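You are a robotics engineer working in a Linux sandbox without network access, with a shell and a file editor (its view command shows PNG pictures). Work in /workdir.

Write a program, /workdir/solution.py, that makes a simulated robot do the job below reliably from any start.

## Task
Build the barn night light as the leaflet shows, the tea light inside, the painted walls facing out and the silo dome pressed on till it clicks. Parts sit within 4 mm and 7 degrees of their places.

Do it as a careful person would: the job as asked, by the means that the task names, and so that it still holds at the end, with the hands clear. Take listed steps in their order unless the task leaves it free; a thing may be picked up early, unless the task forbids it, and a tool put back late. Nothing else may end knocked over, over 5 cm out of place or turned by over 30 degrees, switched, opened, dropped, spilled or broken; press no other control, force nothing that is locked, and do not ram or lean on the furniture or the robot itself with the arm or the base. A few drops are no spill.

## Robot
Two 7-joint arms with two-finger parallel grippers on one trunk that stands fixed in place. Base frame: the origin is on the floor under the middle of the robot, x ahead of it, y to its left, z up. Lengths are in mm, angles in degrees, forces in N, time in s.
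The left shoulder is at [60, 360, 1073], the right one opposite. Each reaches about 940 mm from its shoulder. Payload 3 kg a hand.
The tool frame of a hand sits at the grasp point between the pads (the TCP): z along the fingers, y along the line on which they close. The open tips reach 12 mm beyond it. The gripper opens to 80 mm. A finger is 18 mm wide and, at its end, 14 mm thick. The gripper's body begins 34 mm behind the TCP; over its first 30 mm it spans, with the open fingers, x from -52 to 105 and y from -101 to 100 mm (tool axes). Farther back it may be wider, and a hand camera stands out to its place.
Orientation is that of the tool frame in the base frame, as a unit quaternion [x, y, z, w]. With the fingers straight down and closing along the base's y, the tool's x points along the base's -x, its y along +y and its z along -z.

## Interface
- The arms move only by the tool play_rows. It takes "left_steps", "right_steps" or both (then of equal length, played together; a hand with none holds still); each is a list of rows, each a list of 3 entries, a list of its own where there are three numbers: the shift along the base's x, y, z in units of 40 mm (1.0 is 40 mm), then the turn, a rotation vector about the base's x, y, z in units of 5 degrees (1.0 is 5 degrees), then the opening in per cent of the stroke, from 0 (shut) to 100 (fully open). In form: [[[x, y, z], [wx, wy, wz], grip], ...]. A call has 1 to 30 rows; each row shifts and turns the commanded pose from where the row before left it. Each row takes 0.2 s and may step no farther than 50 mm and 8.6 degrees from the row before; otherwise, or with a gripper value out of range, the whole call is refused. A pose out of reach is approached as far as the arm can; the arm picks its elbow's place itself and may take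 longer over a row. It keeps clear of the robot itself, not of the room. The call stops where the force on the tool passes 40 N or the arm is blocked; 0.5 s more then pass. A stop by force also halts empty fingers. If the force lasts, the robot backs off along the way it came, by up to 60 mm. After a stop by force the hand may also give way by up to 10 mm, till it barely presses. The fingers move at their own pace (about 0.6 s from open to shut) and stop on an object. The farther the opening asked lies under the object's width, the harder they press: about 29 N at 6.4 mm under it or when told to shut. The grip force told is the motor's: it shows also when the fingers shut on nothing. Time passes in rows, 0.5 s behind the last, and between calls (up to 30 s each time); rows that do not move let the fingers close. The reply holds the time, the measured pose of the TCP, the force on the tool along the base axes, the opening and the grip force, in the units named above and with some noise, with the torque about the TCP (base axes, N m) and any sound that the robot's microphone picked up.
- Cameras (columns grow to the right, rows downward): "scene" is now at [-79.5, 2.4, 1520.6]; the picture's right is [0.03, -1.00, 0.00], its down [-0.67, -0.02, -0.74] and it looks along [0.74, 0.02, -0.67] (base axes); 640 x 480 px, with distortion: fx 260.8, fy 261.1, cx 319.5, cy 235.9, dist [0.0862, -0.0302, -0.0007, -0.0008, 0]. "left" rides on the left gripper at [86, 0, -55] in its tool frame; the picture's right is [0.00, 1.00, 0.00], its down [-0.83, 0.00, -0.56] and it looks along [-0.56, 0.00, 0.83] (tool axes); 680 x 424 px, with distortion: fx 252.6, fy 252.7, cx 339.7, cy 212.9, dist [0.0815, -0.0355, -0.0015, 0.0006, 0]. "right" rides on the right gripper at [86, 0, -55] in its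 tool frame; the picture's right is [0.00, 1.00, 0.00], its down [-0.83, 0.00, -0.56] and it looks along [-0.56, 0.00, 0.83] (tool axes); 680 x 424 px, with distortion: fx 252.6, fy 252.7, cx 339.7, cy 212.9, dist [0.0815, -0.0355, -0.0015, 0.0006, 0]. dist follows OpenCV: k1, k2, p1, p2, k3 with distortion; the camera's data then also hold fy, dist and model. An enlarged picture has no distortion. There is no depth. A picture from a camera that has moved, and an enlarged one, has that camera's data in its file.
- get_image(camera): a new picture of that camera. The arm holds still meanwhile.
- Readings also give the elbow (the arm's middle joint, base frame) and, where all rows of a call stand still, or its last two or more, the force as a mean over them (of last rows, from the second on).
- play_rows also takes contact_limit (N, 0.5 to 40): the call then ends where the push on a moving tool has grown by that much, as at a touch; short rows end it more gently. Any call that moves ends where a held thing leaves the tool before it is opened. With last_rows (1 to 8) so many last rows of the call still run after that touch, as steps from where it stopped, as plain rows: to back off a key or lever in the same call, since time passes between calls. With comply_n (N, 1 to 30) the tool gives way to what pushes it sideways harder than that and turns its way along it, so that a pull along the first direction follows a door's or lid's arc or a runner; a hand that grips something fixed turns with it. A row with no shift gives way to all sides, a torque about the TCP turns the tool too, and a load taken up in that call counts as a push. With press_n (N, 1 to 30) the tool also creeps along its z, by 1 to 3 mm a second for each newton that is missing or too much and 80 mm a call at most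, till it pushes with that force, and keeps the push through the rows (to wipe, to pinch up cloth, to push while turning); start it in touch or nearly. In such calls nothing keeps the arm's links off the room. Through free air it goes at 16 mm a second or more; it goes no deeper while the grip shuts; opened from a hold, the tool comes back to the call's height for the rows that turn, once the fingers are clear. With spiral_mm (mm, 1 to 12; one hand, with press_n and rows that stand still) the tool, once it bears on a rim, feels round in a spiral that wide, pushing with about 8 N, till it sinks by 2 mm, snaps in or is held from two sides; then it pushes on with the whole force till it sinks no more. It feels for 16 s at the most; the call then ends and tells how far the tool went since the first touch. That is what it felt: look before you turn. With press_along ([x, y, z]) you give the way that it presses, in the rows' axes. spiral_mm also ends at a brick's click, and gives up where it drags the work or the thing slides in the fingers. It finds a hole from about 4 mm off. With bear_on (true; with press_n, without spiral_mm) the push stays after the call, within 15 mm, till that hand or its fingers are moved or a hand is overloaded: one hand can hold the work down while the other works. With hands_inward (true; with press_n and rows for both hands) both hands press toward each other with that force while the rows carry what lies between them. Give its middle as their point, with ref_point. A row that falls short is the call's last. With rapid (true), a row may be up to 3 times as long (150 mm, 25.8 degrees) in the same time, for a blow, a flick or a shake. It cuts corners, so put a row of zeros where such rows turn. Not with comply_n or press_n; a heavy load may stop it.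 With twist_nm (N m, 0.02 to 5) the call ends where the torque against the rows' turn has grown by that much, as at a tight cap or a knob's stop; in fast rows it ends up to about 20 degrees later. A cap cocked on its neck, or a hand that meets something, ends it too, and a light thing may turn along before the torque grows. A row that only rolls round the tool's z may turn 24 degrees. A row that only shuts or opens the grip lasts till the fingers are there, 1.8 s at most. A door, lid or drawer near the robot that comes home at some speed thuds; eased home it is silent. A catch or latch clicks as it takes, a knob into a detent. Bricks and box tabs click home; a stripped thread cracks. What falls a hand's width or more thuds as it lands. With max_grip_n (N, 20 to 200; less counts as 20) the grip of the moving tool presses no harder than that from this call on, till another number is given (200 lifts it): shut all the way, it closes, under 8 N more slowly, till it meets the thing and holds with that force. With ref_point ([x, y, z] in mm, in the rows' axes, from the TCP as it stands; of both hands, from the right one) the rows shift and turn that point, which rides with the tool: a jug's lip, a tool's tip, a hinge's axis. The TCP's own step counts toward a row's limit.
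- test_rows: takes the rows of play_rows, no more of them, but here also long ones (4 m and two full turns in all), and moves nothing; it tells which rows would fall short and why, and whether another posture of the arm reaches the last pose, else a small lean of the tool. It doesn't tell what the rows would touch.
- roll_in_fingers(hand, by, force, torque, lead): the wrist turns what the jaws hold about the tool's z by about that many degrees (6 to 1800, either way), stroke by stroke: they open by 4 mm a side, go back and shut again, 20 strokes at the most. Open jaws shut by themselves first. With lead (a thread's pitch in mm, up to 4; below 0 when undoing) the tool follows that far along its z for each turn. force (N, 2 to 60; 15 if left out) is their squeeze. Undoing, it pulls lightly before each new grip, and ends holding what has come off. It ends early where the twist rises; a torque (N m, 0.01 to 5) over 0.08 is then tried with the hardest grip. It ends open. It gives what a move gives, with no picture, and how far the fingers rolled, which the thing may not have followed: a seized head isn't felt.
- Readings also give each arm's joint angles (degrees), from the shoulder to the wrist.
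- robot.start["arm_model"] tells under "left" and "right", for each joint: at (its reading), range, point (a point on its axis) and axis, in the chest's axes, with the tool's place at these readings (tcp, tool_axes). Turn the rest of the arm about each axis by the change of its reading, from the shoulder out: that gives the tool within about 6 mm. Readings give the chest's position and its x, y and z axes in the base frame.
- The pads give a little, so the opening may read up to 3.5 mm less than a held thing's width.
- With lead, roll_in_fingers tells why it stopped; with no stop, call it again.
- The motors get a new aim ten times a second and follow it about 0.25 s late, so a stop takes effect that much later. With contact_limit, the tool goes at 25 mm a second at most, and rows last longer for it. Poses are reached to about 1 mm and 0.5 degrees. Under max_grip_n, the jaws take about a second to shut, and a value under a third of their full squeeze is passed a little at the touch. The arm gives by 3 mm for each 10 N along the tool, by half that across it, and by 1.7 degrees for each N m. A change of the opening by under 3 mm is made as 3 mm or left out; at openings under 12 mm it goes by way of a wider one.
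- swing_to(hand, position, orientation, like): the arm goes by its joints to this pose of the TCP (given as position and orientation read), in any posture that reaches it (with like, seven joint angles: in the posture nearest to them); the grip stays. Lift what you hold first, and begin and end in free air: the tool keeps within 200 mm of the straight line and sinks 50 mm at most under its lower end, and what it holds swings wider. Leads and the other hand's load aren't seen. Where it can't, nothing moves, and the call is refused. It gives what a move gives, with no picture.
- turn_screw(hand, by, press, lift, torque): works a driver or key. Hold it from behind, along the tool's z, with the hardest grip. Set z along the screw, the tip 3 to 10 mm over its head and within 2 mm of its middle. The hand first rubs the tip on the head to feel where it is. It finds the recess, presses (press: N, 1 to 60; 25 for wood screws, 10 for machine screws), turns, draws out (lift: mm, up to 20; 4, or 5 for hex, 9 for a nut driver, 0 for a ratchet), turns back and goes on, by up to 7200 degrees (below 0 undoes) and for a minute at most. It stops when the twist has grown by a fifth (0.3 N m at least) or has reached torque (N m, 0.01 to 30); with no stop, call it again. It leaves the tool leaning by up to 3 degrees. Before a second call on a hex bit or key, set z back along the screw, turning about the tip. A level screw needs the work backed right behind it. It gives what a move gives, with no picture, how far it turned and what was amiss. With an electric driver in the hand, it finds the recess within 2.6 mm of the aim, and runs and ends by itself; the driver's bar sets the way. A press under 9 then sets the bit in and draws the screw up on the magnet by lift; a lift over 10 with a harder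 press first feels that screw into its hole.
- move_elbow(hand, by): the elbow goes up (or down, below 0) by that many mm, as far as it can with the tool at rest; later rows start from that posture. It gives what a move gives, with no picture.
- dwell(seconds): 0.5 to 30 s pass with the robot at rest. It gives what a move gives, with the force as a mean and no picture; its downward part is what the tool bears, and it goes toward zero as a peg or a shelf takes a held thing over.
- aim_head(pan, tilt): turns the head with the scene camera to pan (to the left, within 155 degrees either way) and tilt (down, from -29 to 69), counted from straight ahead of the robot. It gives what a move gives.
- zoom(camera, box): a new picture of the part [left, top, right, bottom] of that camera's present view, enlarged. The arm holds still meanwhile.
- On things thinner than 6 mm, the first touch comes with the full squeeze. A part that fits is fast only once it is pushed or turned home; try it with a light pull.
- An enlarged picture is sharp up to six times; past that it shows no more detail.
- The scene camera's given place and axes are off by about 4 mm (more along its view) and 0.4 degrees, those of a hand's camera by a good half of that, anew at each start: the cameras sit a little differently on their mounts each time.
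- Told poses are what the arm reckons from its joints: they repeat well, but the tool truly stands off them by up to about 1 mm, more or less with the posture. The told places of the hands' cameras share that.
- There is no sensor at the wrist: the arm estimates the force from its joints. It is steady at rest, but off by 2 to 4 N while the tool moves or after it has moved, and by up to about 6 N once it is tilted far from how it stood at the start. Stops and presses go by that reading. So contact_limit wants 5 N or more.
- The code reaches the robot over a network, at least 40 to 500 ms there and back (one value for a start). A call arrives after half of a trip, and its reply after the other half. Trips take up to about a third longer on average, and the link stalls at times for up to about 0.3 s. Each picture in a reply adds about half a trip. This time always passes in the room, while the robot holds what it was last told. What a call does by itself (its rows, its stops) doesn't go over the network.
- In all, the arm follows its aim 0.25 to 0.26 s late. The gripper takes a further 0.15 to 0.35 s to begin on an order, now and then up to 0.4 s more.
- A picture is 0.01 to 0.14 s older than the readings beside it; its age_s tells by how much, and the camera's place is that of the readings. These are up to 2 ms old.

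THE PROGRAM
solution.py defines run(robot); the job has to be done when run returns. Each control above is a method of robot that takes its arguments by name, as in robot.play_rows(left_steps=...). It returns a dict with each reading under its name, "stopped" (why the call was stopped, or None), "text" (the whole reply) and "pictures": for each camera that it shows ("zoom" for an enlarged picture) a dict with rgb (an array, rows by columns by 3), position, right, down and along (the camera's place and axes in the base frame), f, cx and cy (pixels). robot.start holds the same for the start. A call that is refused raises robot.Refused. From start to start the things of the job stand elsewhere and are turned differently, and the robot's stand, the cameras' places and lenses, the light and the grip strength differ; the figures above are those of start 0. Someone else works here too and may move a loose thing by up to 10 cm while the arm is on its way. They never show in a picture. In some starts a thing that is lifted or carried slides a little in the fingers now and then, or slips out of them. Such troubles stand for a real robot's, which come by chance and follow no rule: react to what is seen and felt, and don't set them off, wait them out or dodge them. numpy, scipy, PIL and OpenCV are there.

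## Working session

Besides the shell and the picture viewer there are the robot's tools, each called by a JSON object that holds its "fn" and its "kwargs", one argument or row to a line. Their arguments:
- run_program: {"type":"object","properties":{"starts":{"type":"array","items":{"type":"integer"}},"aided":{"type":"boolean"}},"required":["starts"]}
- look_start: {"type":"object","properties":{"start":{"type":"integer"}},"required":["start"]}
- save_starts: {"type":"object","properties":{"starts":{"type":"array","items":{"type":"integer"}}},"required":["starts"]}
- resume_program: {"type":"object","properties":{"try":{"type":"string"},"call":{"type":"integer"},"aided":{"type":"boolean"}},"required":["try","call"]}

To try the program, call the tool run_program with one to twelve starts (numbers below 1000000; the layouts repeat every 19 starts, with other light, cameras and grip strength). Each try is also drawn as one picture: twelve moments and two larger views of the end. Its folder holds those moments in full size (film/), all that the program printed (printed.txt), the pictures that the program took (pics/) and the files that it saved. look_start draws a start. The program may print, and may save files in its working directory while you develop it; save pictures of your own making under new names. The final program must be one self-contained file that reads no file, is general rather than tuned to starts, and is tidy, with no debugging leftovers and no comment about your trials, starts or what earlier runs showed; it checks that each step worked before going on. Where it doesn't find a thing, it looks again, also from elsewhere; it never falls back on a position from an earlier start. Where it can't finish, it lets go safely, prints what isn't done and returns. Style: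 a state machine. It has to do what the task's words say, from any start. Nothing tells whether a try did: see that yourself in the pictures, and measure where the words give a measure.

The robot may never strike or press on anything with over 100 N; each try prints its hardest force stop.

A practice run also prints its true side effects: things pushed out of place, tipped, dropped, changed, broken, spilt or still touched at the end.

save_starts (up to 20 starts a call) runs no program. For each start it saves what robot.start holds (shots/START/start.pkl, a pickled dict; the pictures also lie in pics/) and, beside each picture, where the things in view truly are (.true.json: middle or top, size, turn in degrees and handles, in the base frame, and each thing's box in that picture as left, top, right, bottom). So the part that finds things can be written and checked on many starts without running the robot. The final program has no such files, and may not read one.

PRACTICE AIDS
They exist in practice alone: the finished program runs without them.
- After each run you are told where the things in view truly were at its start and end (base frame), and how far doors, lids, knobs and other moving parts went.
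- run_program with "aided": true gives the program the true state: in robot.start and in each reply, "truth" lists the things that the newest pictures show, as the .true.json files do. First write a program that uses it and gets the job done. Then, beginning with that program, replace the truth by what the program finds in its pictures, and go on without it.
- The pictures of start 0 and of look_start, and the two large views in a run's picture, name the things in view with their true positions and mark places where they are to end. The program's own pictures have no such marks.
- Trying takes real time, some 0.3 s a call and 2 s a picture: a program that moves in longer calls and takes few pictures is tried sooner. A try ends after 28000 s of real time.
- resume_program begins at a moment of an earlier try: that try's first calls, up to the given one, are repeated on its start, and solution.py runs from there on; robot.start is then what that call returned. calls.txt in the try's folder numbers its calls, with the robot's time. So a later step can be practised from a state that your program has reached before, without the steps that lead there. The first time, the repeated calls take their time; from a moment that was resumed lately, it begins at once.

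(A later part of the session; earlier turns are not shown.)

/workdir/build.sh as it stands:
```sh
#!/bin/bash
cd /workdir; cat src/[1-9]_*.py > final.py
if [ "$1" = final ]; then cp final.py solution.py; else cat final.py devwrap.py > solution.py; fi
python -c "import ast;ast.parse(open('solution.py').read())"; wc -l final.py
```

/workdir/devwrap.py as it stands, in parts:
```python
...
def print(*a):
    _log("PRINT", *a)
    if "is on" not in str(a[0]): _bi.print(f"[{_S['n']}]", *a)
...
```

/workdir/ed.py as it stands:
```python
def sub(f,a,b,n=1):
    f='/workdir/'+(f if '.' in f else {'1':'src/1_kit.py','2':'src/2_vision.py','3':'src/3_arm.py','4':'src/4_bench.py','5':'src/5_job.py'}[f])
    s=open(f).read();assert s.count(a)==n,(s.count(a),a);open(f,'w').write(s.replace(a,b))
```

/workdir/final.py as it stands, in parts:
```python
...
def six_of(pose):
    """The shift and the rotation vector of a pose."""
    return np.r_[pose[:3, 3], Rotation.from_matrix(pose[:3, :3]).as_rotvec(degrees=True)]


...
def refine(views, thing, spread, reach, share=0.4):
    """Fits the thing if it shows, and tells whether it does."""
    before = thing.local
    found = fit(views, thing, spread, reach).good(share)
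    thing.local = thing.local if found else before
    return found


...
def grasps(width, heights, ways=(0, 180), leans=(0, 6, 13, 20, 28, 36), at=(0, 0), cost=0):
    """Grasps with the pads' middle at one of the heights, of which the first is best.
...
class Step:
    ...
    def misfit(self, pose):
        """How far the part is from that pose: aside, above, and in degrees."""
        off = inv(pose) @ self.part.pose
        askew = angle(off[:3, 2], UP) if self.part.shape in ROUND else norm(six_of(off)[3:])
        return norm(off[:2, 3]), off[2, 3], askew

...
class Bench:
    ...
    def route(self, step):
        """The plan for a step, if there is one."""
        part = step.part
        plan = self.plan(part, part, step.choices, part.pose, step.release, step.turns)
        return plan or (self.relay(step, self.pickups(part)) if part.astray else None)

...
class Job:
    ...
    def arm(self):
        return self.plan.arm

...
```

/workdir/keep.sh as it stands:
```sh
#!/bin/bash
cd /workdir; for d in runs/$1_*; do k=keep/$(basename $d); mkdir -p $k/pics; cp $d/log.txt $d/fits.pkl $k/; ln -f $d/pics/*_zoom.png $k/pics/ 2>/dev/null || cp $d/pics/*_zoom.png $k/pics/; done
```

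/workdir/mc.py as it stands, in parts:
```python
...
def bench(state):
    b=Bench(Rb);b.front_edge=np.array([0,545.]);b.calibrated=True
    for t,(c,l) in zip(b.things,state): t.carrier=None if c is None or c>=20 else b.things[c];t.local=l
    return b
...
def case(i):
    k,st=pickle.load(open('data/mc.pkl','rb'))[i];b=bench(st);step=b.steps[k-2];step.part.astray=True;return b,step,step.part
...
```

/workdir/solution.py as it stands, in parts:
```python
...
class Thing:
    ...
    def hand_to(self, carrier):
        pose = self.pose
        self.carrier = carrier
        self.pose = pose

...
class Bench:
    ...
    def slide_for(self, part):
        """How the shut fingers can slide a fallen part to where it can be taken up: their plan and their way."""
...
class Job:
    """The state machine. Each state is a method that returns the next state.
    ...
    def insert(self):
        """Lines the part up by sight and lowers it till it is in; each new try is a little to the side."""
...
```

```bash
cd /workdir && export OMP_NUM_THREADS=1 && ./keep.sh 036 >/dev/null 2>&1; grep 'SLIDE\|best#' keep/035_start118/log.txt | cut -c1-130; grep 'tea light\|SLIDE\|best#.*gable' keep/036_start131/log.txt | cut -c1-170 | head; cat > t32.py <<'E'
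from tq import *
for c in (218,235,252):
    b,V,part,step,rec=case('34_131',c);lamp=b.steps[0];refine(V,lamp.part,(3,3,3,6,6,0),6,.8)
    print(lamp.misfit(lamp.goal),six_of(lamp.part.local),b.route(lamp))
    b.ignored=[part];print(b.route(lamp));b.ignored=[]
    lamp.part.local=lamp.seat;print(b.route(lamp))
    for lean in (44,52,60):
        lamp.choices=grasps(36,(14.5,16),(0,),(lean,));p=b.route(lamp);print(lean,p and (p.arm.side,p.cost,p.first,p.last))
E
python t32.py
```

```text
[12 592]   best#16 cupola True 0.72/359 @ [684.1   50.4  772.65] tilt 1 true-err [ 0.1   2.4  -3.35] 0.5 tilt 0 off 
[43 672]   best#42 cupola True 0.89/430 @ [683.51  49.73 776.32] tilt 1 true-err [-0.49  1.73  0.32] 0.6 tilt 0 off 
[43 672]   SLIDE cupola [683.51  49.73 776.03] face 90 to [671.35 -19.21 776.03] left lean 40
[61 745]   best#59 cupola True 0.88/394 @ [684.13  33.01 777.01] tilt 1 true-err [0.13 1.01 1.01] 0.4 tilt 0 off 
[69 772]   best#70 cupola True 0.92/359 @ [684.16  33.15 776.66] tilt 0 true-err [0.16 1.15 0.66] 0.8 tilt 0 off 
[69 772]   SLIDE cupola [684.16  33.15 776.03] face 90 to [649.16 -27.47 776.03] left lean 20
[87 844]   best#87 cupola True 0.85/526 @ [670.08  -8.41 778.43] tilt 84 true-err [0.08 1.59 0.43] 1.1 tilt 83 off 
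[111 901]   best#108 cupola True 0.87/581 @ [654.22   5.31 778.31] tilt 83 true-err [0.22 1.31 0.31] -3.8 tilt 83 off 
[118 930]   best#119 cupola True 0.90/597 @ [654.05   5.25 778.33] tilt 83 true-err [0.05 1.25 0.33] -1.9 tilt 83 off 
[11 565]   fit#10 tea light 0.85/393/0.84 [ 3.43 -7.34  5.94  1.17 -6.03  0.  ] @ [750.58 143.47 763.  ] -106.6 true-err [0.92 1.18 2.41] 62.4 tilt 7
[11 565]   best#20 back gable True 0.87/2264 @ [798.74 204.71 769.69] tilt 90 true-err [-0.26  0.71  3.69] 0.0 tilt 90 off 
[40 657]   fit#40 tea light 0.93/354/0.91 [-0.58  7.32 -2.68 -0.44 -0.63  0.  ] @ [750.16 142.83 760.35] -106.3 true-err [ 0.68  0.69 -0.26] 62.7 tilt 7
[40 657]   best#50 back gable True 0.89/2266 @ [798.73 204.56 767.02] tilt 90 true-err [-0.27  0.56  1.02] 0.1 tilt 90 off 
[40 657]   SLIDE back gable [798.73 204.56 766.1 ] face 180 to [816.23 234.87 766.1 ] left lean 0
[57 729]   fit#61 tea light 0.94/345/0.92 [ 0.05 -0.03 -0.23  0.02 -0.16  0.  ] @ [750.15 142.58 760.13] -106.3 true-err [ 0.66  0.49 -0.48] 62.7 tilt 7
[57 729]   best#71 back gable True 0.90/2311 @ [815.53 234.58 766.82] tilt 90 true-err [0.53 0.58 0.82] -0.3 tilt 90 off 
[57 729]   SLIDE back gable [815.53 234.58 766.1 ] face 180 to [782.64 246.55 766.1 ] left lean 0
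[74 800]   fit#82 tea light 0.91/345/0.90 [-0.2  -0.06  0.33 -0.17  0.03 -0.  ] @ [750.13 143.1  760.44] -106.3 true-err [ 0.69  0.99 -0.17] 62.7 tilt 7
[74 800]   best#92 back gable True 0.88/2282 @ [786.2  245.5  767.33] tilt 90 true-err [0.2  0.5  1.33] 0.5 tilt 90 off 
(np.float64(2.72244770969581), np.float64(3.0283856853251336), np.float64(6.12510761127193)) [-32.28  22.07  -1.27   0.2   -6.12   0.03] None
None
None
44 None
52 None
60 None
(np.float64(2.9907702597878134), np.float64(2.759326337851803), np.float64(5.832656206795839)) [-32.01  22.04  -1.54   0.06  -5.83   0.03] None
None
None
44 None
52 None
60 None
(np.float64(2.811977550635909), np.float64(3.018841301627617), np.float64(5.966940712857121)) [-32.19  21.92  -1.28   0.33  -5.96   0.03] None
None
None
44 None
52 None
60 None
```

```bash
cd /workdir && export OMP_NUM_THREADS=1 && python - <<'E'
from ed import sub
sub('5','''        if lamp not in self.todo and lamp.misfit(lamp.goal)[1] > 2 and self.bench.route(lamp):
            print(f"The {lamp.part.name} has been knocked out of its place.")
            self.todo.insert(0, lamp)
''','''        _, above, askew = lamp.misfit(lamp.goal)
        if lamp not in self.todo and above > 2 and askew > 4:
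            print(f"The {lamp.part.name} has been knocked out of its place.")
            lamp.part.hand_to(None)
            lamp.part.astray = True
            self.todo.insert(0, lamp)
''')
sub('5','''                self.todo = [step.undone] + [other for other in bench.steps if other in self.todo + [last]]
''','''                in_order = [other for other in bench.steps if other in self.todo + [last]]
                self.todo = [step.undone] + in_order if step.origin.known else in_order
''')
sub('4','''        frees = latest and step.origin.known and (self.route(step.undone) or self.slide_for(step.part)[0])
''','''        if step.origin.known:       # it can wait in the rack till they are on again
            frees = latest and (self.route(step.undone) or self.slide_for(step.part)[0])
        else:
            frees = latest and step is self.steps[0] and self.route(step)
''')
E
./build.sh; python res.py 34_131 218 lost; cat >> solution.py <<'E'
_job1 = Job.__init__
def _job2(self, robot): _job1(self, robot); self.todo = self.todo[:2]
Job.__init__ = _job2
E
```

```text
2152 final.py
2 [731.11 480.36 -73.83]
```

{"fn": "resume_program", "kwargs": {
  "try": "034_start131",
  "call": 218,
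  "aided": true
}}

```text
start 131: the program ran to its end; ended at 974 s after 106 calls; force stops 0; side effects: none; picture: runs/037_start131/film.png
truly, at the start (base frame, mm): barn base board middle [811.0, 93.0, 801.0], turned -98.0 degrees; barn gable middle [822.0, 546.0, 802.0], turned -74.0 degrees; barn gable middle [857.0, 423.0, 802.0], turned -74.0 degrees; barn side wall middle [754.0, 527.0, 780.0], turned -74.0 degrees; barn side wall middle [790.0, 404.0, 780.0], turned -74.0 degrees; plywood pine middle [677.0, 542.0, 791.0], turned -74.0 degrees; plywood pine middle [733.0, 350.0, 791.0], turned -74.0 degrees; plywood sunflower middle [696.0, 477.0, 782.0], turned -74.0 degrees; plywood sunflower middle [714.0, 415.0, 782.0], turned -74.0 degrees; picket fence middle [620.0, 507.0, 772.0], turned -74.0 degrees; picket fence middle [665.0, 349.0, 772.0], turned -74.0 degrees; battery tea light middle [628.0, 50.0, 757.0], turned -64.0 degrees; barn roof middle [914.0, -172.0, 777.0], turned -109.0 degrees; cupola middle [645.0, 114.0, 754.0], turned -75.0 degrees; heart finial middle [643.0, 428.0, 768.0], turned -74.0 degrees; silo ring middle [603.0, -62.0, 755.0], turned -88.0 degrees
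truly, at the end (base frame, mm): barn base board middle [720.0, 118.0, 801.0], turned -106.0 degrees; barn gable middle [799.0, 204.0, 766.0], turned 115.0 degrees; barn gable middle [708.0, 158.0, 806.0], turned -106.0 degrees; barn side wall middle [749.0, 549.0, 780.0], turned -77.0 degrees; barn side wall middle [778.0, 425.0, 780.0], turned -77.0 degrees; plywood pine middle [672.0, 568.0, 791.0], turned -77.0 degrees; plywood pine middle [717.0, 374.0, 791.0], turned -78.0 degrees; plywood sunflower middle [688.0, 502.0, 782.0], turned -74.0 degrees; plywood sunflower middle [702.0, 440.0, 782.0], turned -77.0 degrees; picket fence middle [613.0, 536.0, 772.0], turned -77.0 degrees; picket fence middle [650.0, 377.0, 772.0], turned -77.0 degrees; battery tea light middle [750.0, 144.0, 778.0], turned 11.0 degrees; barn roof middle [914.0, -172.0, 777.0], turned -109.0 degrees; cupola middle [784.0, -312.0, 754.0], turned -90.0 degrees; heart finial middle [632.0, 456.0, 768.0], turned -77.0 degrees; silo ring middle [664.0, -372.0, 755.0], turned -115.0 degrees
turn np.asarray(points, float) @ pose[:3, :3].T + pose[:3, 3]
                                       ~~~~^^^^^^^^
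TypeError: 'NoneType' object is not subscriptable

[53] Trouble: 'NoneType' object is not subscriptable
EXC                         ~~~^^^^^^^^^^^^^^^^^
  File "solution.py", line 320, in gap
    if norm(a.middle() - b.middle()) < a.shape.radius + b.shape.radius + enough:
                         ~~~~~~~~^^
  File "solution.py", line 307, in middle
    return apply(self.pose, self.shape.middle)
  File "solution.py", line 73, in apply
    return np.asarray(points, float) @ pose[:3, :3].T + pose[:3, 3]
                                       ~~~~^^^^^^^^
TypeError: 'NoneType' object is not subscriptable

[65] Trouble: 'NoneType' object is not subscriptable
EXC                         ~~~^^^^^^^^^^^^^^^^^
  File "solution.py", line 320, in gap
    if norm(a.middle() - b.middle()) < a.shape.radius + b.shape.radius + enough:
                         ~~~~~~~~^^
  File "solution.py", line 307, in middle
    return apply(self.pose, self.shape.middle)
  File "solution.py", line 73, in apply
    return np.asarray(points, float) @ pose[:3, :3].T + pose[:3, 3]
                                       ~~~~^^^^^^^^
TypeError: 'NoneType' object is not subscriptable

[77] Trouble: 'NoneType' object is not subscriptable
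EXC                         ~~~^^^^^^^^^^^^^^^^^
  File "solution.py", line 320, in gap
    if norm(a.middle() - b.middle()) < a.shape.radius + b.shape.radius + enough:
                         ~~~~~~~~^^
  File "solution.py", line 307, in middle
    return apply(self.pose, self.shape.middle)
  File "solution.py", line 73, in apply
    return np.asarray(points, float) @ pose[:3, :3].T + pose[:3, 3]
                                       ~~~~^^^^^^^^
TypeError: 'NoneType' object is not subscriptable

[89] Trouble: 'NoneType' object is not subscriptable
EXC                         ~~~^^^^^^^^^^^^^^^^^
  File "solution.py", line 320, in gap
    if norm(a.middle() - b.middle()) < a.shape.radius + b.shape.radius + enough:
                         ~~~~~~~~^^
  File "solution.py", line 307, in middle
    return apply(self.pose, self.shape.middle)
  File "solution.py", line 73, in apply
    return np.asarray(points, float) @ pose[:3, :3].T + pose[:3, 3]
                                       ~~~~^^^^^^^^
TypeError: 'NoneType' object is not subscriptable

[101] Trouble: 'NoneType' object is not subscriptable
[104] Not done: tea light, back gable, left wall
```

```bash
cd /workdir && diff -r src src_v6; md5sum solution.py solution_v6_final.py; cat build.sh; ls runs | tail -20
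```

```text
diff -r src/4_bench.py src_v6/4_bench.py
243,244d242
<             elif other.shape is TEA_LIGHT and other.carrier:    # or on the rim of its recess
<                 refine(views, other, (3, 3, 3, 6, 6, 0), 6, 0.8)
605c603
<         """How the shut fingers can slide a fallen part to where it can be taken up: their plan and their way."""
---
>         """How the shut fingers can slide a fallen plate to where it can be taken up: their plan and their way."""
607,609c605,606
<         axis, best, bound = abs(start[2, :3]).argmax(), (None, None), np.inf
<         face, half = start[:3, axis] * np.sign(start[2, axis]), part.shape.half_size[axis]
<         if part.shape is TEA_LIGHT or face[2] < 0.75 or half > 18:
---
>         face, best, bound = start[:3, 1] * np.sign(start[2, 1]), (None, None), np.inf
>         if part.shape not in PLATES or face[2] < 0.75:
611c608
<         laid = shift(*middle[:2], floor + half) @ turn(*unit(np.cross(face, UP)) * angle(face, UP)) @ shift(*-middle)
---
>         laid = shift(*middle[:2], floor + 4) @ turn(*unit(np.cross(face, UP)) * angle(face, UP)) @ shift(*-middle)
613,618c610,612
<         ends = 0.6 * np.delete(start[:3, :3] * part.shape.half_size, axis, 1).T
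<         tips = [Grasp(inv(start) @ shift(*middle + off) @ tip.pose, 0, tip.cost + 3 * off.any(), 0)
<                 for off in (0 * UP, *ends, *-ends)
<                 for tip in grasps(0, (half + 12 - PAD_MIDDLE,), ANY_TURN, (0, 20, 40, 52))]
<         tips = [plan.grasp for plan in cheapest((self.plan(part, part, [tip], start, start) for tip in tips), 80)]
<         for length, heading in itertools.product(range(35, 180, 35), range(0, 360, 20)) if tips else ():
---
>         tips = [Grasp(inv(start) @ shift(*middle) @ tip.pose, 0, tip.cost, 0)
>                 for tip in grasps(0, (16 - PAD_MIDDLE,), ANY_TURN, (0, 20, 40))]
>         for length, heading in itertools.product(range(35, 180, 35), range(0, 360, 20)):
669,672c663
<         if step.origin.known:       # it can wait in the rack till they are on again
<             frees = latest and (self.route(step.undone) or self.slide_for(step.part)[0])
<         else:
<             frees = latest and step is self.steps[0] and self.route(step)
---
>         frees = latest and step.origin.known and (self.route(step.undone) or self.slide_for(step.part)[0])
diff -r src/5_job.py src_v6/5_job.py
66c66
<         step, lamp = self.todo[0], self.bench.steps[0]
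---
>         step = self.todo[0]
70,75d69
<         _, above, askew = lamp.misfit(lamp.goal)
<         if lamp not in self.todo and above > 2 and askew > 4:
<             print(f"The {lamp.part.name} has been knocked out of its place.")
<             lamp.part.hand_to(None)
<             lamp.part.astray = True
<             self.todo.insert(0, lamp)
132,133c126
<                 in_order = [other for other in bench.steps if other in self.todo + [last]]
<                 self.todo = [step.undone] + in_order if step.origin.known else in_order
---
>                 self.todo = [step.undone] + [other for other in bench.steps if other in self.todo + [last]]
161c154
<         """Slides a fallen part into the open, with the fingertips pressed on it."""
---
>         """Slides a fallen plate into the open, with the fingertips pressed on it."""
661a942a0988742ec22c07df858c6597  solution.py
5364a9f8689d5175b29cb6cc5114365c  solution_v6_final.py
#!/bin/bash
cd /workdir; cat src/[1-9]_*.py > final.py
if [ "$1" = final ]; then cp final.py solution.py; else cat final.py devwrap.py > solution.py; fi
python -c "import ast;ast.parse(open('solution.py').read())"; wc -l final.py
033_start119
033_start120
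033_start121
033_start122
033_start123
033_start124
033_start125
034_start116
034_start118
034_start122
034_start126
034_start127
034_start128
034_start129
034_start130
034_start131
034_start132
035_start118
036_start131
037_start131
```

```bash
cd /workdir && cat src/5_job.py
```

```text
# -------------------------------------------------------------------- the job

TOUCH = 9.0             # N; what counts as meeting something
CLICK_FORCE = 31.0
STAND_OFF = 150.0       # of a hand from the part that the other holds out
PATIENCE = 6            # how many troubles in a row are borne
PROBES = [(0, 0), (0, 0), (1.2, 0), (-1.2, 0), (0, 1), (0, -1),     # for a slot, in the tool's axes
          (2.6, 0), (-2.6, 0), (4.8, 0), (-4.8, 0), (7, 0), (-7, 0)]


class Job:
    """The state machine. Each state is a method that returns the next state.

    survey (> seek) (> calibrate) > choose, and from there
        drag > choose                                   to bring a large thing into reach,
        make_room > pick > ... > release > survey       to put a loose part somewhere else,
        make_room > set_free > slide, drag or pick      to get at a part that has fallen,
        pick > carry > insert > release > check (> press > check) > choose      to put a part on.
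    A Trouble in any state leads to recover, and one too many to finish. A part that has fallen
    is found by seek, and turned upright by hand_over between pick and carry.
    """

    def __init__(self, robot):
        self.robot, self.bench = robot, Bench(robot)
        self.todo = list(self.bench.steps)
        self.step = self.haul = self.plan = self.way = None
        self.way_back = None        # the step that returns the held part to where it was taken
        self.touched = None         # the part that the fingers are at work on
        self.surveyed = False       # since the hands were last at work
        self.troubles = self.detours = self.tries = 0

    def run(self):
        state = self.survey
        while state:
            try:
                state = state()
            except Exception as trouble:    # a Trouble, a refused call or a computation that failed
                print(f"Trouble: {trouble}")
                self.troubles += 1
                if state == self.finish:
                    break
                state = self.recover if self.troubles < PATIENCE else self.finish
        left = [step.part.name for step in self.bench.steps if step in self.todo]
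        print("Not done: " + ", ".join(left) if left else "All parts are on.")

    @property
    def arm(self):
        return self.plan.arm

    # The states.

    def survey(self):
        """Looks over the table with the scene camera."""
        if self.todo[0].part.astray:    # it may have leaned on what has since been moved
            self.todo[0].part.lose()
        self.bench.survey()
        self.surveyed = True
        return self.seek if self.bench.missing() else self.choose

    def seek(self):
        """Looks with the hands' cameras for what has fallen or does not show to the scene camera."""
        for thing in self.bench.missing():
            if not self.bench.sweep(thing):
                self.troubles += 2
                raise Trouble(f"cannot find the {thing.name}")
        step, lamp = self.todo[0], self.bench.steps[0]
        if step is self.step and step.part.carrier is step.base and self.tries < 3:
            self.touched = step.part
            return self.check
        _, above, askew = lamp.misfit(lamp.goal)
        if lamp not in self.todo and above > 2 and askew > 4:
            print(f"The {lamp.part.name} has been knocked out of its place.")
            lamp.part.hand_to(None)
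            lamp.part.astray = True
            self.todo.insert(0, lamp)
        return self.choose

    def calibrate(self):
        """Brings the three cameras into agreement."""
        for arm in self.bench.arms:
            self.bench.calibrate_hand(arm)
        self.bench.calibrate_scene()
        return self.survey

    def choose(self):
        """Decides what comes next: a part, or what has to be moved for its sake."""
        bench = self.bench
        if not self.todo:
            return self.finish
        if not bench.calibrated:
            return self.calibrate
        self.step, self.tries, self.touched = self.todo[0], 0, None
        part = self.step.part
        self.haul = None if part.astray or self.detours >= 2 * PATIENCE else bench.haul_for(part)
        if not self.surveyed and (self.haul or part.carrier is None):
            return self.survey
        if self.haul:
            return self.make_room if bench.in_the_way(self.haul) else self.drag
        return self.pick if self.adopt([self.step]) else self.make_room

    def make_room(self):
        """Finds another place for a thing that hinders the haul or the grasp."""
        bench, wanted = self.bench, self.haul.base if self.haul else self.step.part
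        self.detours += 1
        if self.detours < 2 * PATIENCE:
            for thing in bench.in_the_way(self.haul) if self.haul else bench.hindrances(self.step):
                if self.adopt(bench.asides(thing, wanted, self.haul)):
                    return self.pick
            if wanted.shape is ROOF and bench.overreach(bench.right, wanted.middle()[None, :2]) > 60:
                self.haul = bench.roof_haul(wanted)
                return self.drag
            if wanted.astray:
                return self.set_free
        if wanted is self.todo[0].part:     # from now on it counts as fallen, and may be taken any way
            self.touched = wanted
        raise Trouble(f"there is no way to move the {wanted.name}")

    def set_free(self):
        """Gets at a fallen part that is hemmed in: slides it, or the rack, or takes built plates off again."""
        bench, step = self.bench, self.todo[0]
        plan, self.way = bench.slide_for(step.part)
        if plan:
            self.step, self.plan = step, plan
            return self.slide
        self.haul = bench.freeing_haul(step.part)
        if self.haul:
            return self.drag
        last = bench.step_to_undo(step)
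        if last:
            slot = [] if last.part.shape is GABLE else [last.undone]    # a gable's slot may be out of reach
            if self.adopt(slot + bench.stands(last.part, step.origin, 0)):
                in_order = [other for other in bench.steps if other in self.todo + [last]]
                self.todo = [step.undone] + in_order if step.origin.known else in_order
                return self.pick
        raise Trouble(f"there is no way to get at the {step.part.name}")

    def drag(self):
        """Slides a thing over the table."""
        bench, haul, base = self.bench, self.haul, self.haul.base
        self.detours += 1
        for handle in haul.handles:
            goal = haul.goal
            if handle is base:      # the dowel turns in the fingers
                goal = shift(*(apply(goal, DOWEL) - apply(base.pose, DOWEL))) @ base.pose
            plan = bench.plan(base, handle, HAULING_GRASPS[handle.shape], base.pose, goal)
            if plan:
                break
        else:
            raise Trouble(f"cannot reach the {base.name}")
        self.plan = plan
        self.grasp(handle)
        end = goal @ inv(base.pose) @ self.arm.pose
        end[2, 3] = self.arm.pose[2, 3]
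        give = 4 * unit(end[:3, 3] - self.arm.pose[:3, 3])
        self.arm.move((shift(*give) @ end, 6), (end, SLOW))
        base.pose = haul.goal
        self.let_go()
        return self.choose if bench.settle(bench.look(self.arm), base, 25) else self.survey

    def slide(self):
        """Slides a fallen part into the open, with the fingertips pressed on it."""
        bench, arm, part = self.bench, self.arm, self.step.part
        tool = part.pose @ self.plan.grasp.pose
        bench.rest(but=arm)
        bench.travel(arm, raised(tool, 20), 0)
        arm.move((raised(tool, 3), SLOW), (raised(tool, -1), CREEP), touch=TOUCH)
        if arm.pose[2, 3] - tool[2, 3] > 9:
            raise Trouble(f"the hand met something over the {part.name}")
        arm.wipe(self.way)
        part.pose = shift(*self.way) @ part.pose
        arm.move((raised(arm.pose, LOOK_HEIGHT), STEADY))
        return self.survey

    def pick(self):
        """Takes the part and lifts it clear."""
        part = self.step.part
        part.pose = part.pose @ turn(z=self.plan.first)
        self.grasp(part)
        self.way_back = Step(part, part.carrier, part.local, (TAB,) if part.carrier else ())
        self.take_up(part)
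        self.arm.move((backed(self.arm.pose, 14), 2 * SLOW))
        self.bench.draw_in(self.arm, part)
        return self.hand_over if self.plan.then else self.carry

    def hand_over(self):
        """Holds the part out; the other hand measures it from three sides and takes it."""
        bench, part, giver, taker = self.bench, self.step.part, self.plan, self.plan.then
        self.expect_hold()
        bench.travel(giver.arm, bench.meeting(giver, taker)[1] @ giver.hold)
        meant = part.pose @ taker.hold
        self.inspect(taker.arm, meant @ shift(z=-STAND_OFF))
        off = six_of(inv(meant) @ part.pose @ taker.hold)
        if norm(off[:3]) > 4 or norm(off[3:]) > 5:
            self.tries += 1
            held = Plan(giver.arm, replace(giver.grasp, pose=inv(part.local)), 0)
            self.plan = bench.relay(self.step, [held]) or held
            if not self.plan.then or self.tries > PATIENCE:
                raise Trouble(f"the {part.name} has slid too far")
            bench.rest(but=giver.arm)
            return self.hand_over
        part.pose = part.pose @ turn(z=taker.first)
        tool = part.pose @ taker.grasp.pose
        taker.arm.move((tool @ shift(z=-55), STEADY), opening=taker.grasp.opening)
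        if not taker.arm.move((tool, SLOW), touch=TOUCH):
            taker.arm.shut_on(part)
        self.plan, leaver = (taker, giver) if taker.arm.holds(taker.grasp.width) else (giver, taker)
        self.take_up(part)
        leaver.arm.set_grip(leaver.grasp.opening)
        leaver.arm.move((leaver.arm.pose @ shift(z=-STAND_OFF), STEADY))
        bench.rest(but=self.arm)
        if leaver is taker:
            raise Trouble(f"the {taker.arm.side} hand missed the {part.name}")
        self.tries = 0
        return self.hand_over if self.plan.then else self.carry

    def carry(self):
        """Brings the part over its place."""
        self.expect_hold()
        self.bench.travel(self.arm, self.tool_at(max(self.step.entries, default=0) + 32))
        return self.insert

    def insert(self):
        """Lines the part up by sight and lowers it till it is in; each new try is a little to the side."""
        step, arm = self.step, self.arm
        entry = max(step.entries, default=0)
        self.line_up()
        if not arm.move((self.tool_at(entry + 12), 2 * SLOW), (self.tool_at(entry + 5), SLOW), touch=TOUCH):
            self.line_up()
            legs = []
            for height in step.entries:
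                legs += [(self.tool_at(height + 1.5), SLOW), (self.tool_at(max(height - 2.5, step.short)), CREEP)]
            bottom = (step.short or -1.5) - max(self.sag() - 1, 0)
            if min(step.entries, default=9) > step.short + 4:
                legs += [(self.tool_at(step.short + 1.5), SLOW if step.short else SLOW / 2)]
            arm.move(*legs, (self.tool_at(bottom), CREEP), touch=TOUCH)
        self.expect_hold()
        if step.part.pose[2, 3] - step.release[2, 3] < 1.8 + 1.5 * step.clicks:
            return self.release
        self.tries += 1
        arm.move((raised(arm.pose, self.tool_at(entry + 15)[2, 3] - arm.pose[2, 3]), 2 * SLOW))
        if self.tries >= len(PROBES):
            raise Trouble(f"the {step.part.name} does not go in")
        return self.insert

    def release(self):
        """Lets go of the part, after pushing it home if it is one that clicks."""
        step, way_back = self.step, self.way_back
        if step.clicks:
            self.arm.push(CLICK_FORCE)
        step.part.carrier, step.part.local, step.part.astray = step.base, step.seat, False
        self.way_back, self.tries = None, 0
        self.let_go()
        if step is self.todo[0]:
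            return self.check
        if step is not way_back:
            self.troubles = 0
        return self.survey

    def check(self):
        """Looks whether the part sits in its place."""
        bench, step, part = self.bench, self.step, self.step.part
        for viewpoint in bench.viewpoints(self.arm, part)[:4]:
            bench.travel(self.arm, viewpoint)
            view = bench.look(self.arm, np.vstack([part.corners() + d for d in box(50, 50, (0,), 0)[0]]))
            self.find_base(view)
            match = fit([view], part, (0.4, 0.4, 3, 2, 2, 0 if part.shape in ROUND else 1), 6)
            aside, above, askew = step.misfit(step.goal)
            if match.good(0.45) and aside < 3:
                break
            part.local = step.seat
        else:
            raise Trouble(f"the {part.name} does not show in its place")
        unclicked = step.clicks and not self.arm.clicked and (above > 1 or not self.tries)
        if above > 1.9 + 0.6 * self.tries or askew > 4 + self.tries or unclicked:
            return self.press
        print(f"The {part.name} is on the {step.base.name}.")
        self.todo.pop(0)
        self.troubles = self.detours = 0
        return self.choose

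    def press(self):
        """Presses the part home with the shut fingers."""
        step, part, arm = self.step, self.step.part, self.arm
        self.tries += 1
        choices = grasps(-12, (part.shape.corners[:, 2].max() + 12 - PAD_MIDDLE,), (0, 90, 180, -90), (0, 15))
        plan = self.bench.plan(part, part, choices, part.pose, step.goal, arms=[arm])
        if self.tries > 2 or not plan:
            if step.clicks:     # a pull on it could lift the board
                return self.finish
            raise Trouble(f"the {part.name} does not go home")
        home = step.goal @ plan.grasp.pose
        proud = part.pose[2, 3] - step.goal[2, 3]
        self.bench.travel(arm, raised(home, proud + 20), 0)
        arm.move((raised(home, proud + 4), SLOW), (raised(home, -4), CREEP), touch=TOUCH)
        if step.clicks:
            arm.push(CLICK_FORCE)
        arm.move((raised(arm.pose, LOOK_HEIGHT), STEADY))
        part.local = step.seat
        return self.check

    def recover(self):
        """Takes back a part that is still held; otherwise frees the hand for a fresh look."""
        if self.holding() and not self.step.part.astray:
            self.step, self.plan.last, self.tries = self.way_back, 0, 0
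            return self.carry
        self.free_hand()
        return self.survey

    def finish(self):
        """Sets down what is still held and takes the hands away."""
        self.free_hand()
        self.bench.rest()

    # What the states share.

    def adopt(self, steps):
        """Takes on the first of the steps for which there is a plan. True if there is one."""
        for step in steps:
            plan = self.bench.route(step)
            if plan:
                self.step, self.plan = step, plan
                return True
        return False

    def tool_at(self, height):
        """The tool's pose that has the held part so far over its seat."""
        tool = self.step.release @ turn(z=self.plan.last) @ inv(self.step.part.local)
        probe = apply(turn(z=twist_of(tool)), (*PROBES[self.tries % len(PROBES)], height - self.step.short))
        return shift(*probe) @ tool

    def grasp(self, part):
        """Goes over the part, looks, goes down and shuts the fingers on it."""
        bench, arm, grasp, base = self.bench, self.arm, self.plan.grasp, part.root()
        small = base in bench.loose()
        self.surveyed, self.touched = False, part if part.astray else None
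        bench.rest(but=arm)
        bench.travel(arm, backed(part.pose @ grasp.pose, LOOK_HEIGHT), grasp.opening)
        if not bench.settle(bench.look(arm, part.corners() if small else None), base, 8):
            raise Trouble(f"the {base.name} is not where it was")
        tool = part.pose @ grasp.pose
        if abs(wrap(twist_of(tool) - twist_of(arm.pose))) > 20:
            raise Trouble(f"the {base.name} faces another way")
        overlap = part.corners()[:, 2].max() - tool[2, 3] + 13
        arm.move((backed(tool, overlap + 8), STEADY))
        if small:
            seen = part.pose
            if not bench.settle(bench.look(arm), part, 4) or norm(apply(part.pose - seen, part.shape.middle)) > 2:
                raise Trouble(f"the {part.name} has moved")
            part.pose = seen
        self.touched = None if part is bench.board else part
        if arm.move((backed(tool, 4), SLOW), touch=TOUCH) or arm.move((tool, SLOW / 2), touch=TOUCH):
            if norm((arm.pose - tool)[:3, 3]) > 2:
                raise Trouble(f"the fingers met something at the {part.name}")
            arm.move((backed(arm.pose, 1.5), SLOW))
        arm.shut_on(part)
        if not arm.holds(grasp.width):
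            raise Trouble(f"the fingers missed the {part.name}")

    def inspect(self, arm, viewpoint):
        """Measures the part in the other hand, in which it may have slid or turned."""
        part, views = self.step.part, []
        extent = part.middle() + (part.shape.radius + 20) * np.vstack([np.eye(3), -np.eye(3)])
        for roll in (-70, 70, 0):
            if arm.strain(viewpoint @ turn(z=roll)) < np.inf or not roll:
                arm.move((viewpoint @ turn(z=roll), FAST), opening=80)
                views.append(self.bench.look(arm, extent))
        slid = [raised(self.arm.pose @ turn(y=by) @ part.local, -sag)
                for by in (0, -20, 20, -45, 45) for sag in (0, 8, 16)]
        if not (refine(views, part, (3, 3, 3, 1, 1, 1), 6, 0.68) or best_fit(views, part, slid)):
            raise Trouble(f"the {part.name} does not show in the hand")

    def take_up(self, part):
        """Notes that the hand has the part, centred by its pads."""
        part.hand_to(self.arm.palm)
        off = six_of(part.local @ self.plan.grasp.pose) * (1, 0, 1, 0, 1, 0)
        part.local, self.arm.clicked = motion(off) @ inv(self.plan.grasp.pose), False

    def holding(self):
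        return self.way_back is not None and self.arm.holds(self.plan.grasp.width)

    def expect_hold(self):
        if not self.holding():
            raise Trouble(f"the {self.step.part.name} has slipped out")

    def let_go(self):
        self.arm.set_grip(min(self.plan.grasp.width + 10, 80))
        self.arm.move((backed(self.arm.pose, LOOK_HEIGHT), STEADY))

    def free_hand(self):
        """Sets down what is held where it was taken, lets go, and no longer trusts that part's pose."""
        if self.way_back and self.arm.laden and self.arm.opening > 3:
            above = shift(*self.way_back.goal[:2, 3], self.bench.top() + 110) @ DOWN
            if not self.step.part.astray:
                above = raised(self.way_back.goal @ inv(self.step.part.local), 50)
            self.bench.rest(but=self.arm)
            self.bench.travel(self.arm, above)
            self.arm.move((raised(self.arm.pose, TABLE_HEIGHT + 14 - self.arm.pose[2, 3]), SLOW), touch=TOUCH)
        if self.touched:
            self.touched.lose()
            self.touched.astray = True
        self.touched = self.way_back = None
        if self.plan and self.arm.grip == 0:
            self.let_go()

    def find_base(self, view):
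        """Fits what the part goes on. True if it shows."""
        base = self.step.base
        found = self.bench.settle(view, base.root(), 4)
        if base.carrier:
            found = refine([view], base, (1, 1, 0.5, 0.5, 0.5, 1), 3)
        return found

    def sag(self):
        """How far the held part has slid down in the fingers."""
        return (self.arm.pose @ inv(self.plan.grasp.pose))[2, 3] - self.step.part.pose[2, 3]

    def line_up(self):
        """Measures the place and the held part, which may have slid, in one picture."""
        arm, part = self.arm, self.step.part
        self.expect_hold()
        view = self.bench.look(arm)
        if self.step.base and not self.find_base(view):
            raise Trouble(f"the {self.step.base.name} is not where it was")
        upright = shift(*arm.pose[:3, 3]) @ turn(z=twist_of(arm.pose))
        held = best = part.pose
        best_score = 0.4
        drops = [0] + [sag - self.sag() for sag in range(0, 25, 3) if abs(sag - self.sag()) > 1]
        asides = (0,) if part.shape in PLATES else (0, -3, 3, -6, 6)    # a plate shows only its edge
        for aside, drop in itertools.product(asides, drops):
            if best_score > (0.7 if aside else 0.95):
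                break
            part.pose, slid = shift(*aside * upright[:3, 0] - drop * UP) @ held, aside or drop
            spread = (1.2 if aside else 0.4, 0.5, 1.2 if slid else 0.4, 0.2, 0.4, 0.2)
            match = fit([view], part, spread, 2.2 if slid else 3, upright)
            score = (match.share + match.least) / 2 + (-0.1 if aside else 0 if drop else 0.1) / (1 + self.tries)
            if score > best_score:
                best, best_score = part.pose, score
        part.pose = best


def run(robot):
    Job(robot).run()
```

```bash
cd /workdir && sed -n 1,110p src/4_bench.py; grep -n "def " src/4_bench.py
```

```text
# ------------------------------------------------------ the bench and its plan

TABLE_HEIGHT = 740.0
UPRIGHT_REACH = 786.0       # from the shoulder, with the fingers straight down and some to spare
LOOK_HEIGHT = 60.0          # of the hand over a grasp when it looks
EDGE_ROOM = 150.0           # from the table's edge; a plate that falls may tumble this far
MEETING = (700, 0, 1085)    # where the hands pass a part
PICTURE = np.array([680, 424])


def flat(pose):
    return np.array([*pose[:2, 3], yaw_of(pose)])


def spots(places, points):
    """Where points (k, 2) of a thing lie when it stands at places (..., x y yaw)."""
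    turned = np.exp(1j * np.radians(places[..., None, 2])) * (np.array(points) @ (1, 1j))
    return places[..., None, :2] + np.stack([turned.real, turned.imag], -1)


def footprint(size):
    return oblong(0, 0, *size[:2])


def outside(places, size, points):
    """How far the nearest of the points (..., k, 2) lies outside a slab at these places."""
    local = ((points - places[..., None, :2]) @ (1, 1j)) * np.exp(-1j * np.radians(places[..., None, 2]))
    over = np.stack([abs(local.real), abs(local.imag)], -1) - size[:2]
    return (norm(np.maximum(over, 0)) + np.minimum(over.max(-1), 0)).min(-1)


def between(boards, racks):
    return np.minimum(outside(boards, BOARD_SIZE, spots(racks, footprint(RACK_SIZE))),
                      outside(racks, RACK_SIZE, spots(boards, footprint(BOARD_SIZE))))


def cheapest(plans, count=None):
    return sorted((plan for plan in plans if plan and plan.cost < np.inf), key=lambda plan: plan.cost)[:count]


def girth(thing):
    return norm(thing.corners()[:, :2] - thing.middle()[:2]).max()


def levelled(thing):
    """The thing's pose without the slight errors in tilt and height that a fit leaves in what rests flat."""
    upright = max(np.vstack([thing.pose[:3, :3].T, -thing.pose[:3, :3].T]), key=lambda axis: axis[2])
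    tilt = np.degrees(np.cross(upright, UP)) * (angle(upright, UP) < 2.5)
    pose = shift(*thing.middle()) @ turn(*tilt) @ shift(*-thing.middle()) @ thing.pose
    lowest = apply(pose, thing.shape.corners)[:, 2].min()
    rise = min((TABLE_HEIGHT + level - lowest for level in (0, RACK_SIZE[2], BOARD_SIZE[2])), key=abs)
    return raised(pose, rise * (abs(rise) < 2))


@dataclass
class Plan:
    """A grasp that suits both ends of a move."""
    arm: Arm
    grasp: Grasp
    cost: float
    first: int = 0          # how far a round part counts as turned where it is taken,
    last: int = 0           # and how far it is turned in its place
    then: "Plan" = None     # how the other hand takes the part over

    @property
    def hold(self):
        return turn(z=self.first) @ self.grasp.pose


@dataclass
class Haul:
    """A slide of the board, the rack or the roof over the table, by itself or by something that stands in it."""
    base: Thing
    handles: list
    way: np.ndarray         # x, y and yaw along it

    @property
    def size(self):
        return self.base.shape.half_size

    @property
    def goal(self):
        return shift(*self.way[-1, :2], self.base.pose[2, 3]) @ turn(z=self.way[-1, 2])


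class Bench:
    """What is known of the table and its things, and the ways to look at and reach them."""

    def __init__(self, robot):
        self.robot = robot
        self.arms = self.left, self.right = Arm(robot, "left"), Arm(robot, "right")
        self.board, self.rack = Thing("board", BOARD), Thing("rack", RACK)
        self.steps = leaflet(self.board, self.rack)
        self.things = [self.board, self.rack] + [step.part for step in self.steps]
        self.colour = np.zeros(3)
        self.scene_error = np.eye(4)
        self.front_edge = self.overview = self.rack_home = None
        self.calibrated = False
        self.ignored = []           # things thought away while planning

    def known(self):
        return [thing for thing in self.things if thing.known and thing not in self.ignored]

    def loose(self):
        return [thing for thing in self.known()[2:] if thing.carrier is None]

    def missing(self):
        return sorted((thing for thing in self.things if thing.local is None), key=lambda t: -t.shape.radius)

    def top(self):
11:def flat(pose):
15:def spots(places, points):
21:def footprint(size):
25:def outside(places, size, points):
32:def between(boards, racks):
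37:def cheapest(plans, count=None):
41:def girth(thing):
45:def levelled(thing):
66:    def hold(self):
78:    def size(self):
82:    def goal(self):
89:    def __init__(self, robot):
101:    def known(self):
104:    def loose(self):
107:    def missing(self):
110:    def top(self):
115:    def travel(self, arm, goal, opening=None):
132:    def stays_clear(self, things, way, room):
142:    def draw_in(self, arm, part):
152:    def rest(self, but=None):
162:    def view(self, picture, camera):
166:    def look(self, arm, points=None):
180:    def aimed(arm, target, bearing, height):
189:    def viewpoints(self, arm, thing):
191:        def merit(pose):
200:    def survey(self):
215:    def sweep(self, thing):
224:    def locate(self, thing, site):
258:    def find_table(self, view):
271:    def on_table(self, points):
276:    def settle(view, thing, reach, rise=1.0):
297:    def search(self, view, thing):
311:    def calibrate_hand(self, arm):
324:        def mount_and_board(x):
327:        def errors(x):
337:    def calibrate_scene(self):
347:    def crowding(self, tool, opening, part):
360:    def plan(self, mover, part, choices, start, goal, turns=(0,), arms=None):
364:        def in_reach(arm, grasp, pose):
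368:        def clearest(grasp, pose, ranked, bound):
391:    def route(self, step):
400:    def slips_on(part, grasp, *ways):
409:    def pickups(self, part):
419:    def clear_pinch(self, part, pose):
437:    def meeting(self, giver, taker):
456:    def handovers(self, givers, takers):
468:    def relay(self, step, starts):
491:    def overreach(self, arm, points):
494:    def haul_for(self, part):
502:    def best_haul(self, base, handles, ways, costs):
511:    def handles(self):
516:    def rack_haul(self):
533:    def board_haul(self):
539:        def misfits(places):
563:    def trailing(here, pulls):
577:    def hindrances(self, step):
592:    def freeing_haul(self, part):
604:    def slide_for(self, part):
633:    def roof_haul(self, roof):
642:    def in_the_way(self, haul):
644:        def hindered(thing):
649:    def asides(self, thing, wanted, haul):
656:    def stands(self, plate, shunned, room):
664:    def step_to_undo(self, step):
676:    def free_places(self, thing, haul):
```

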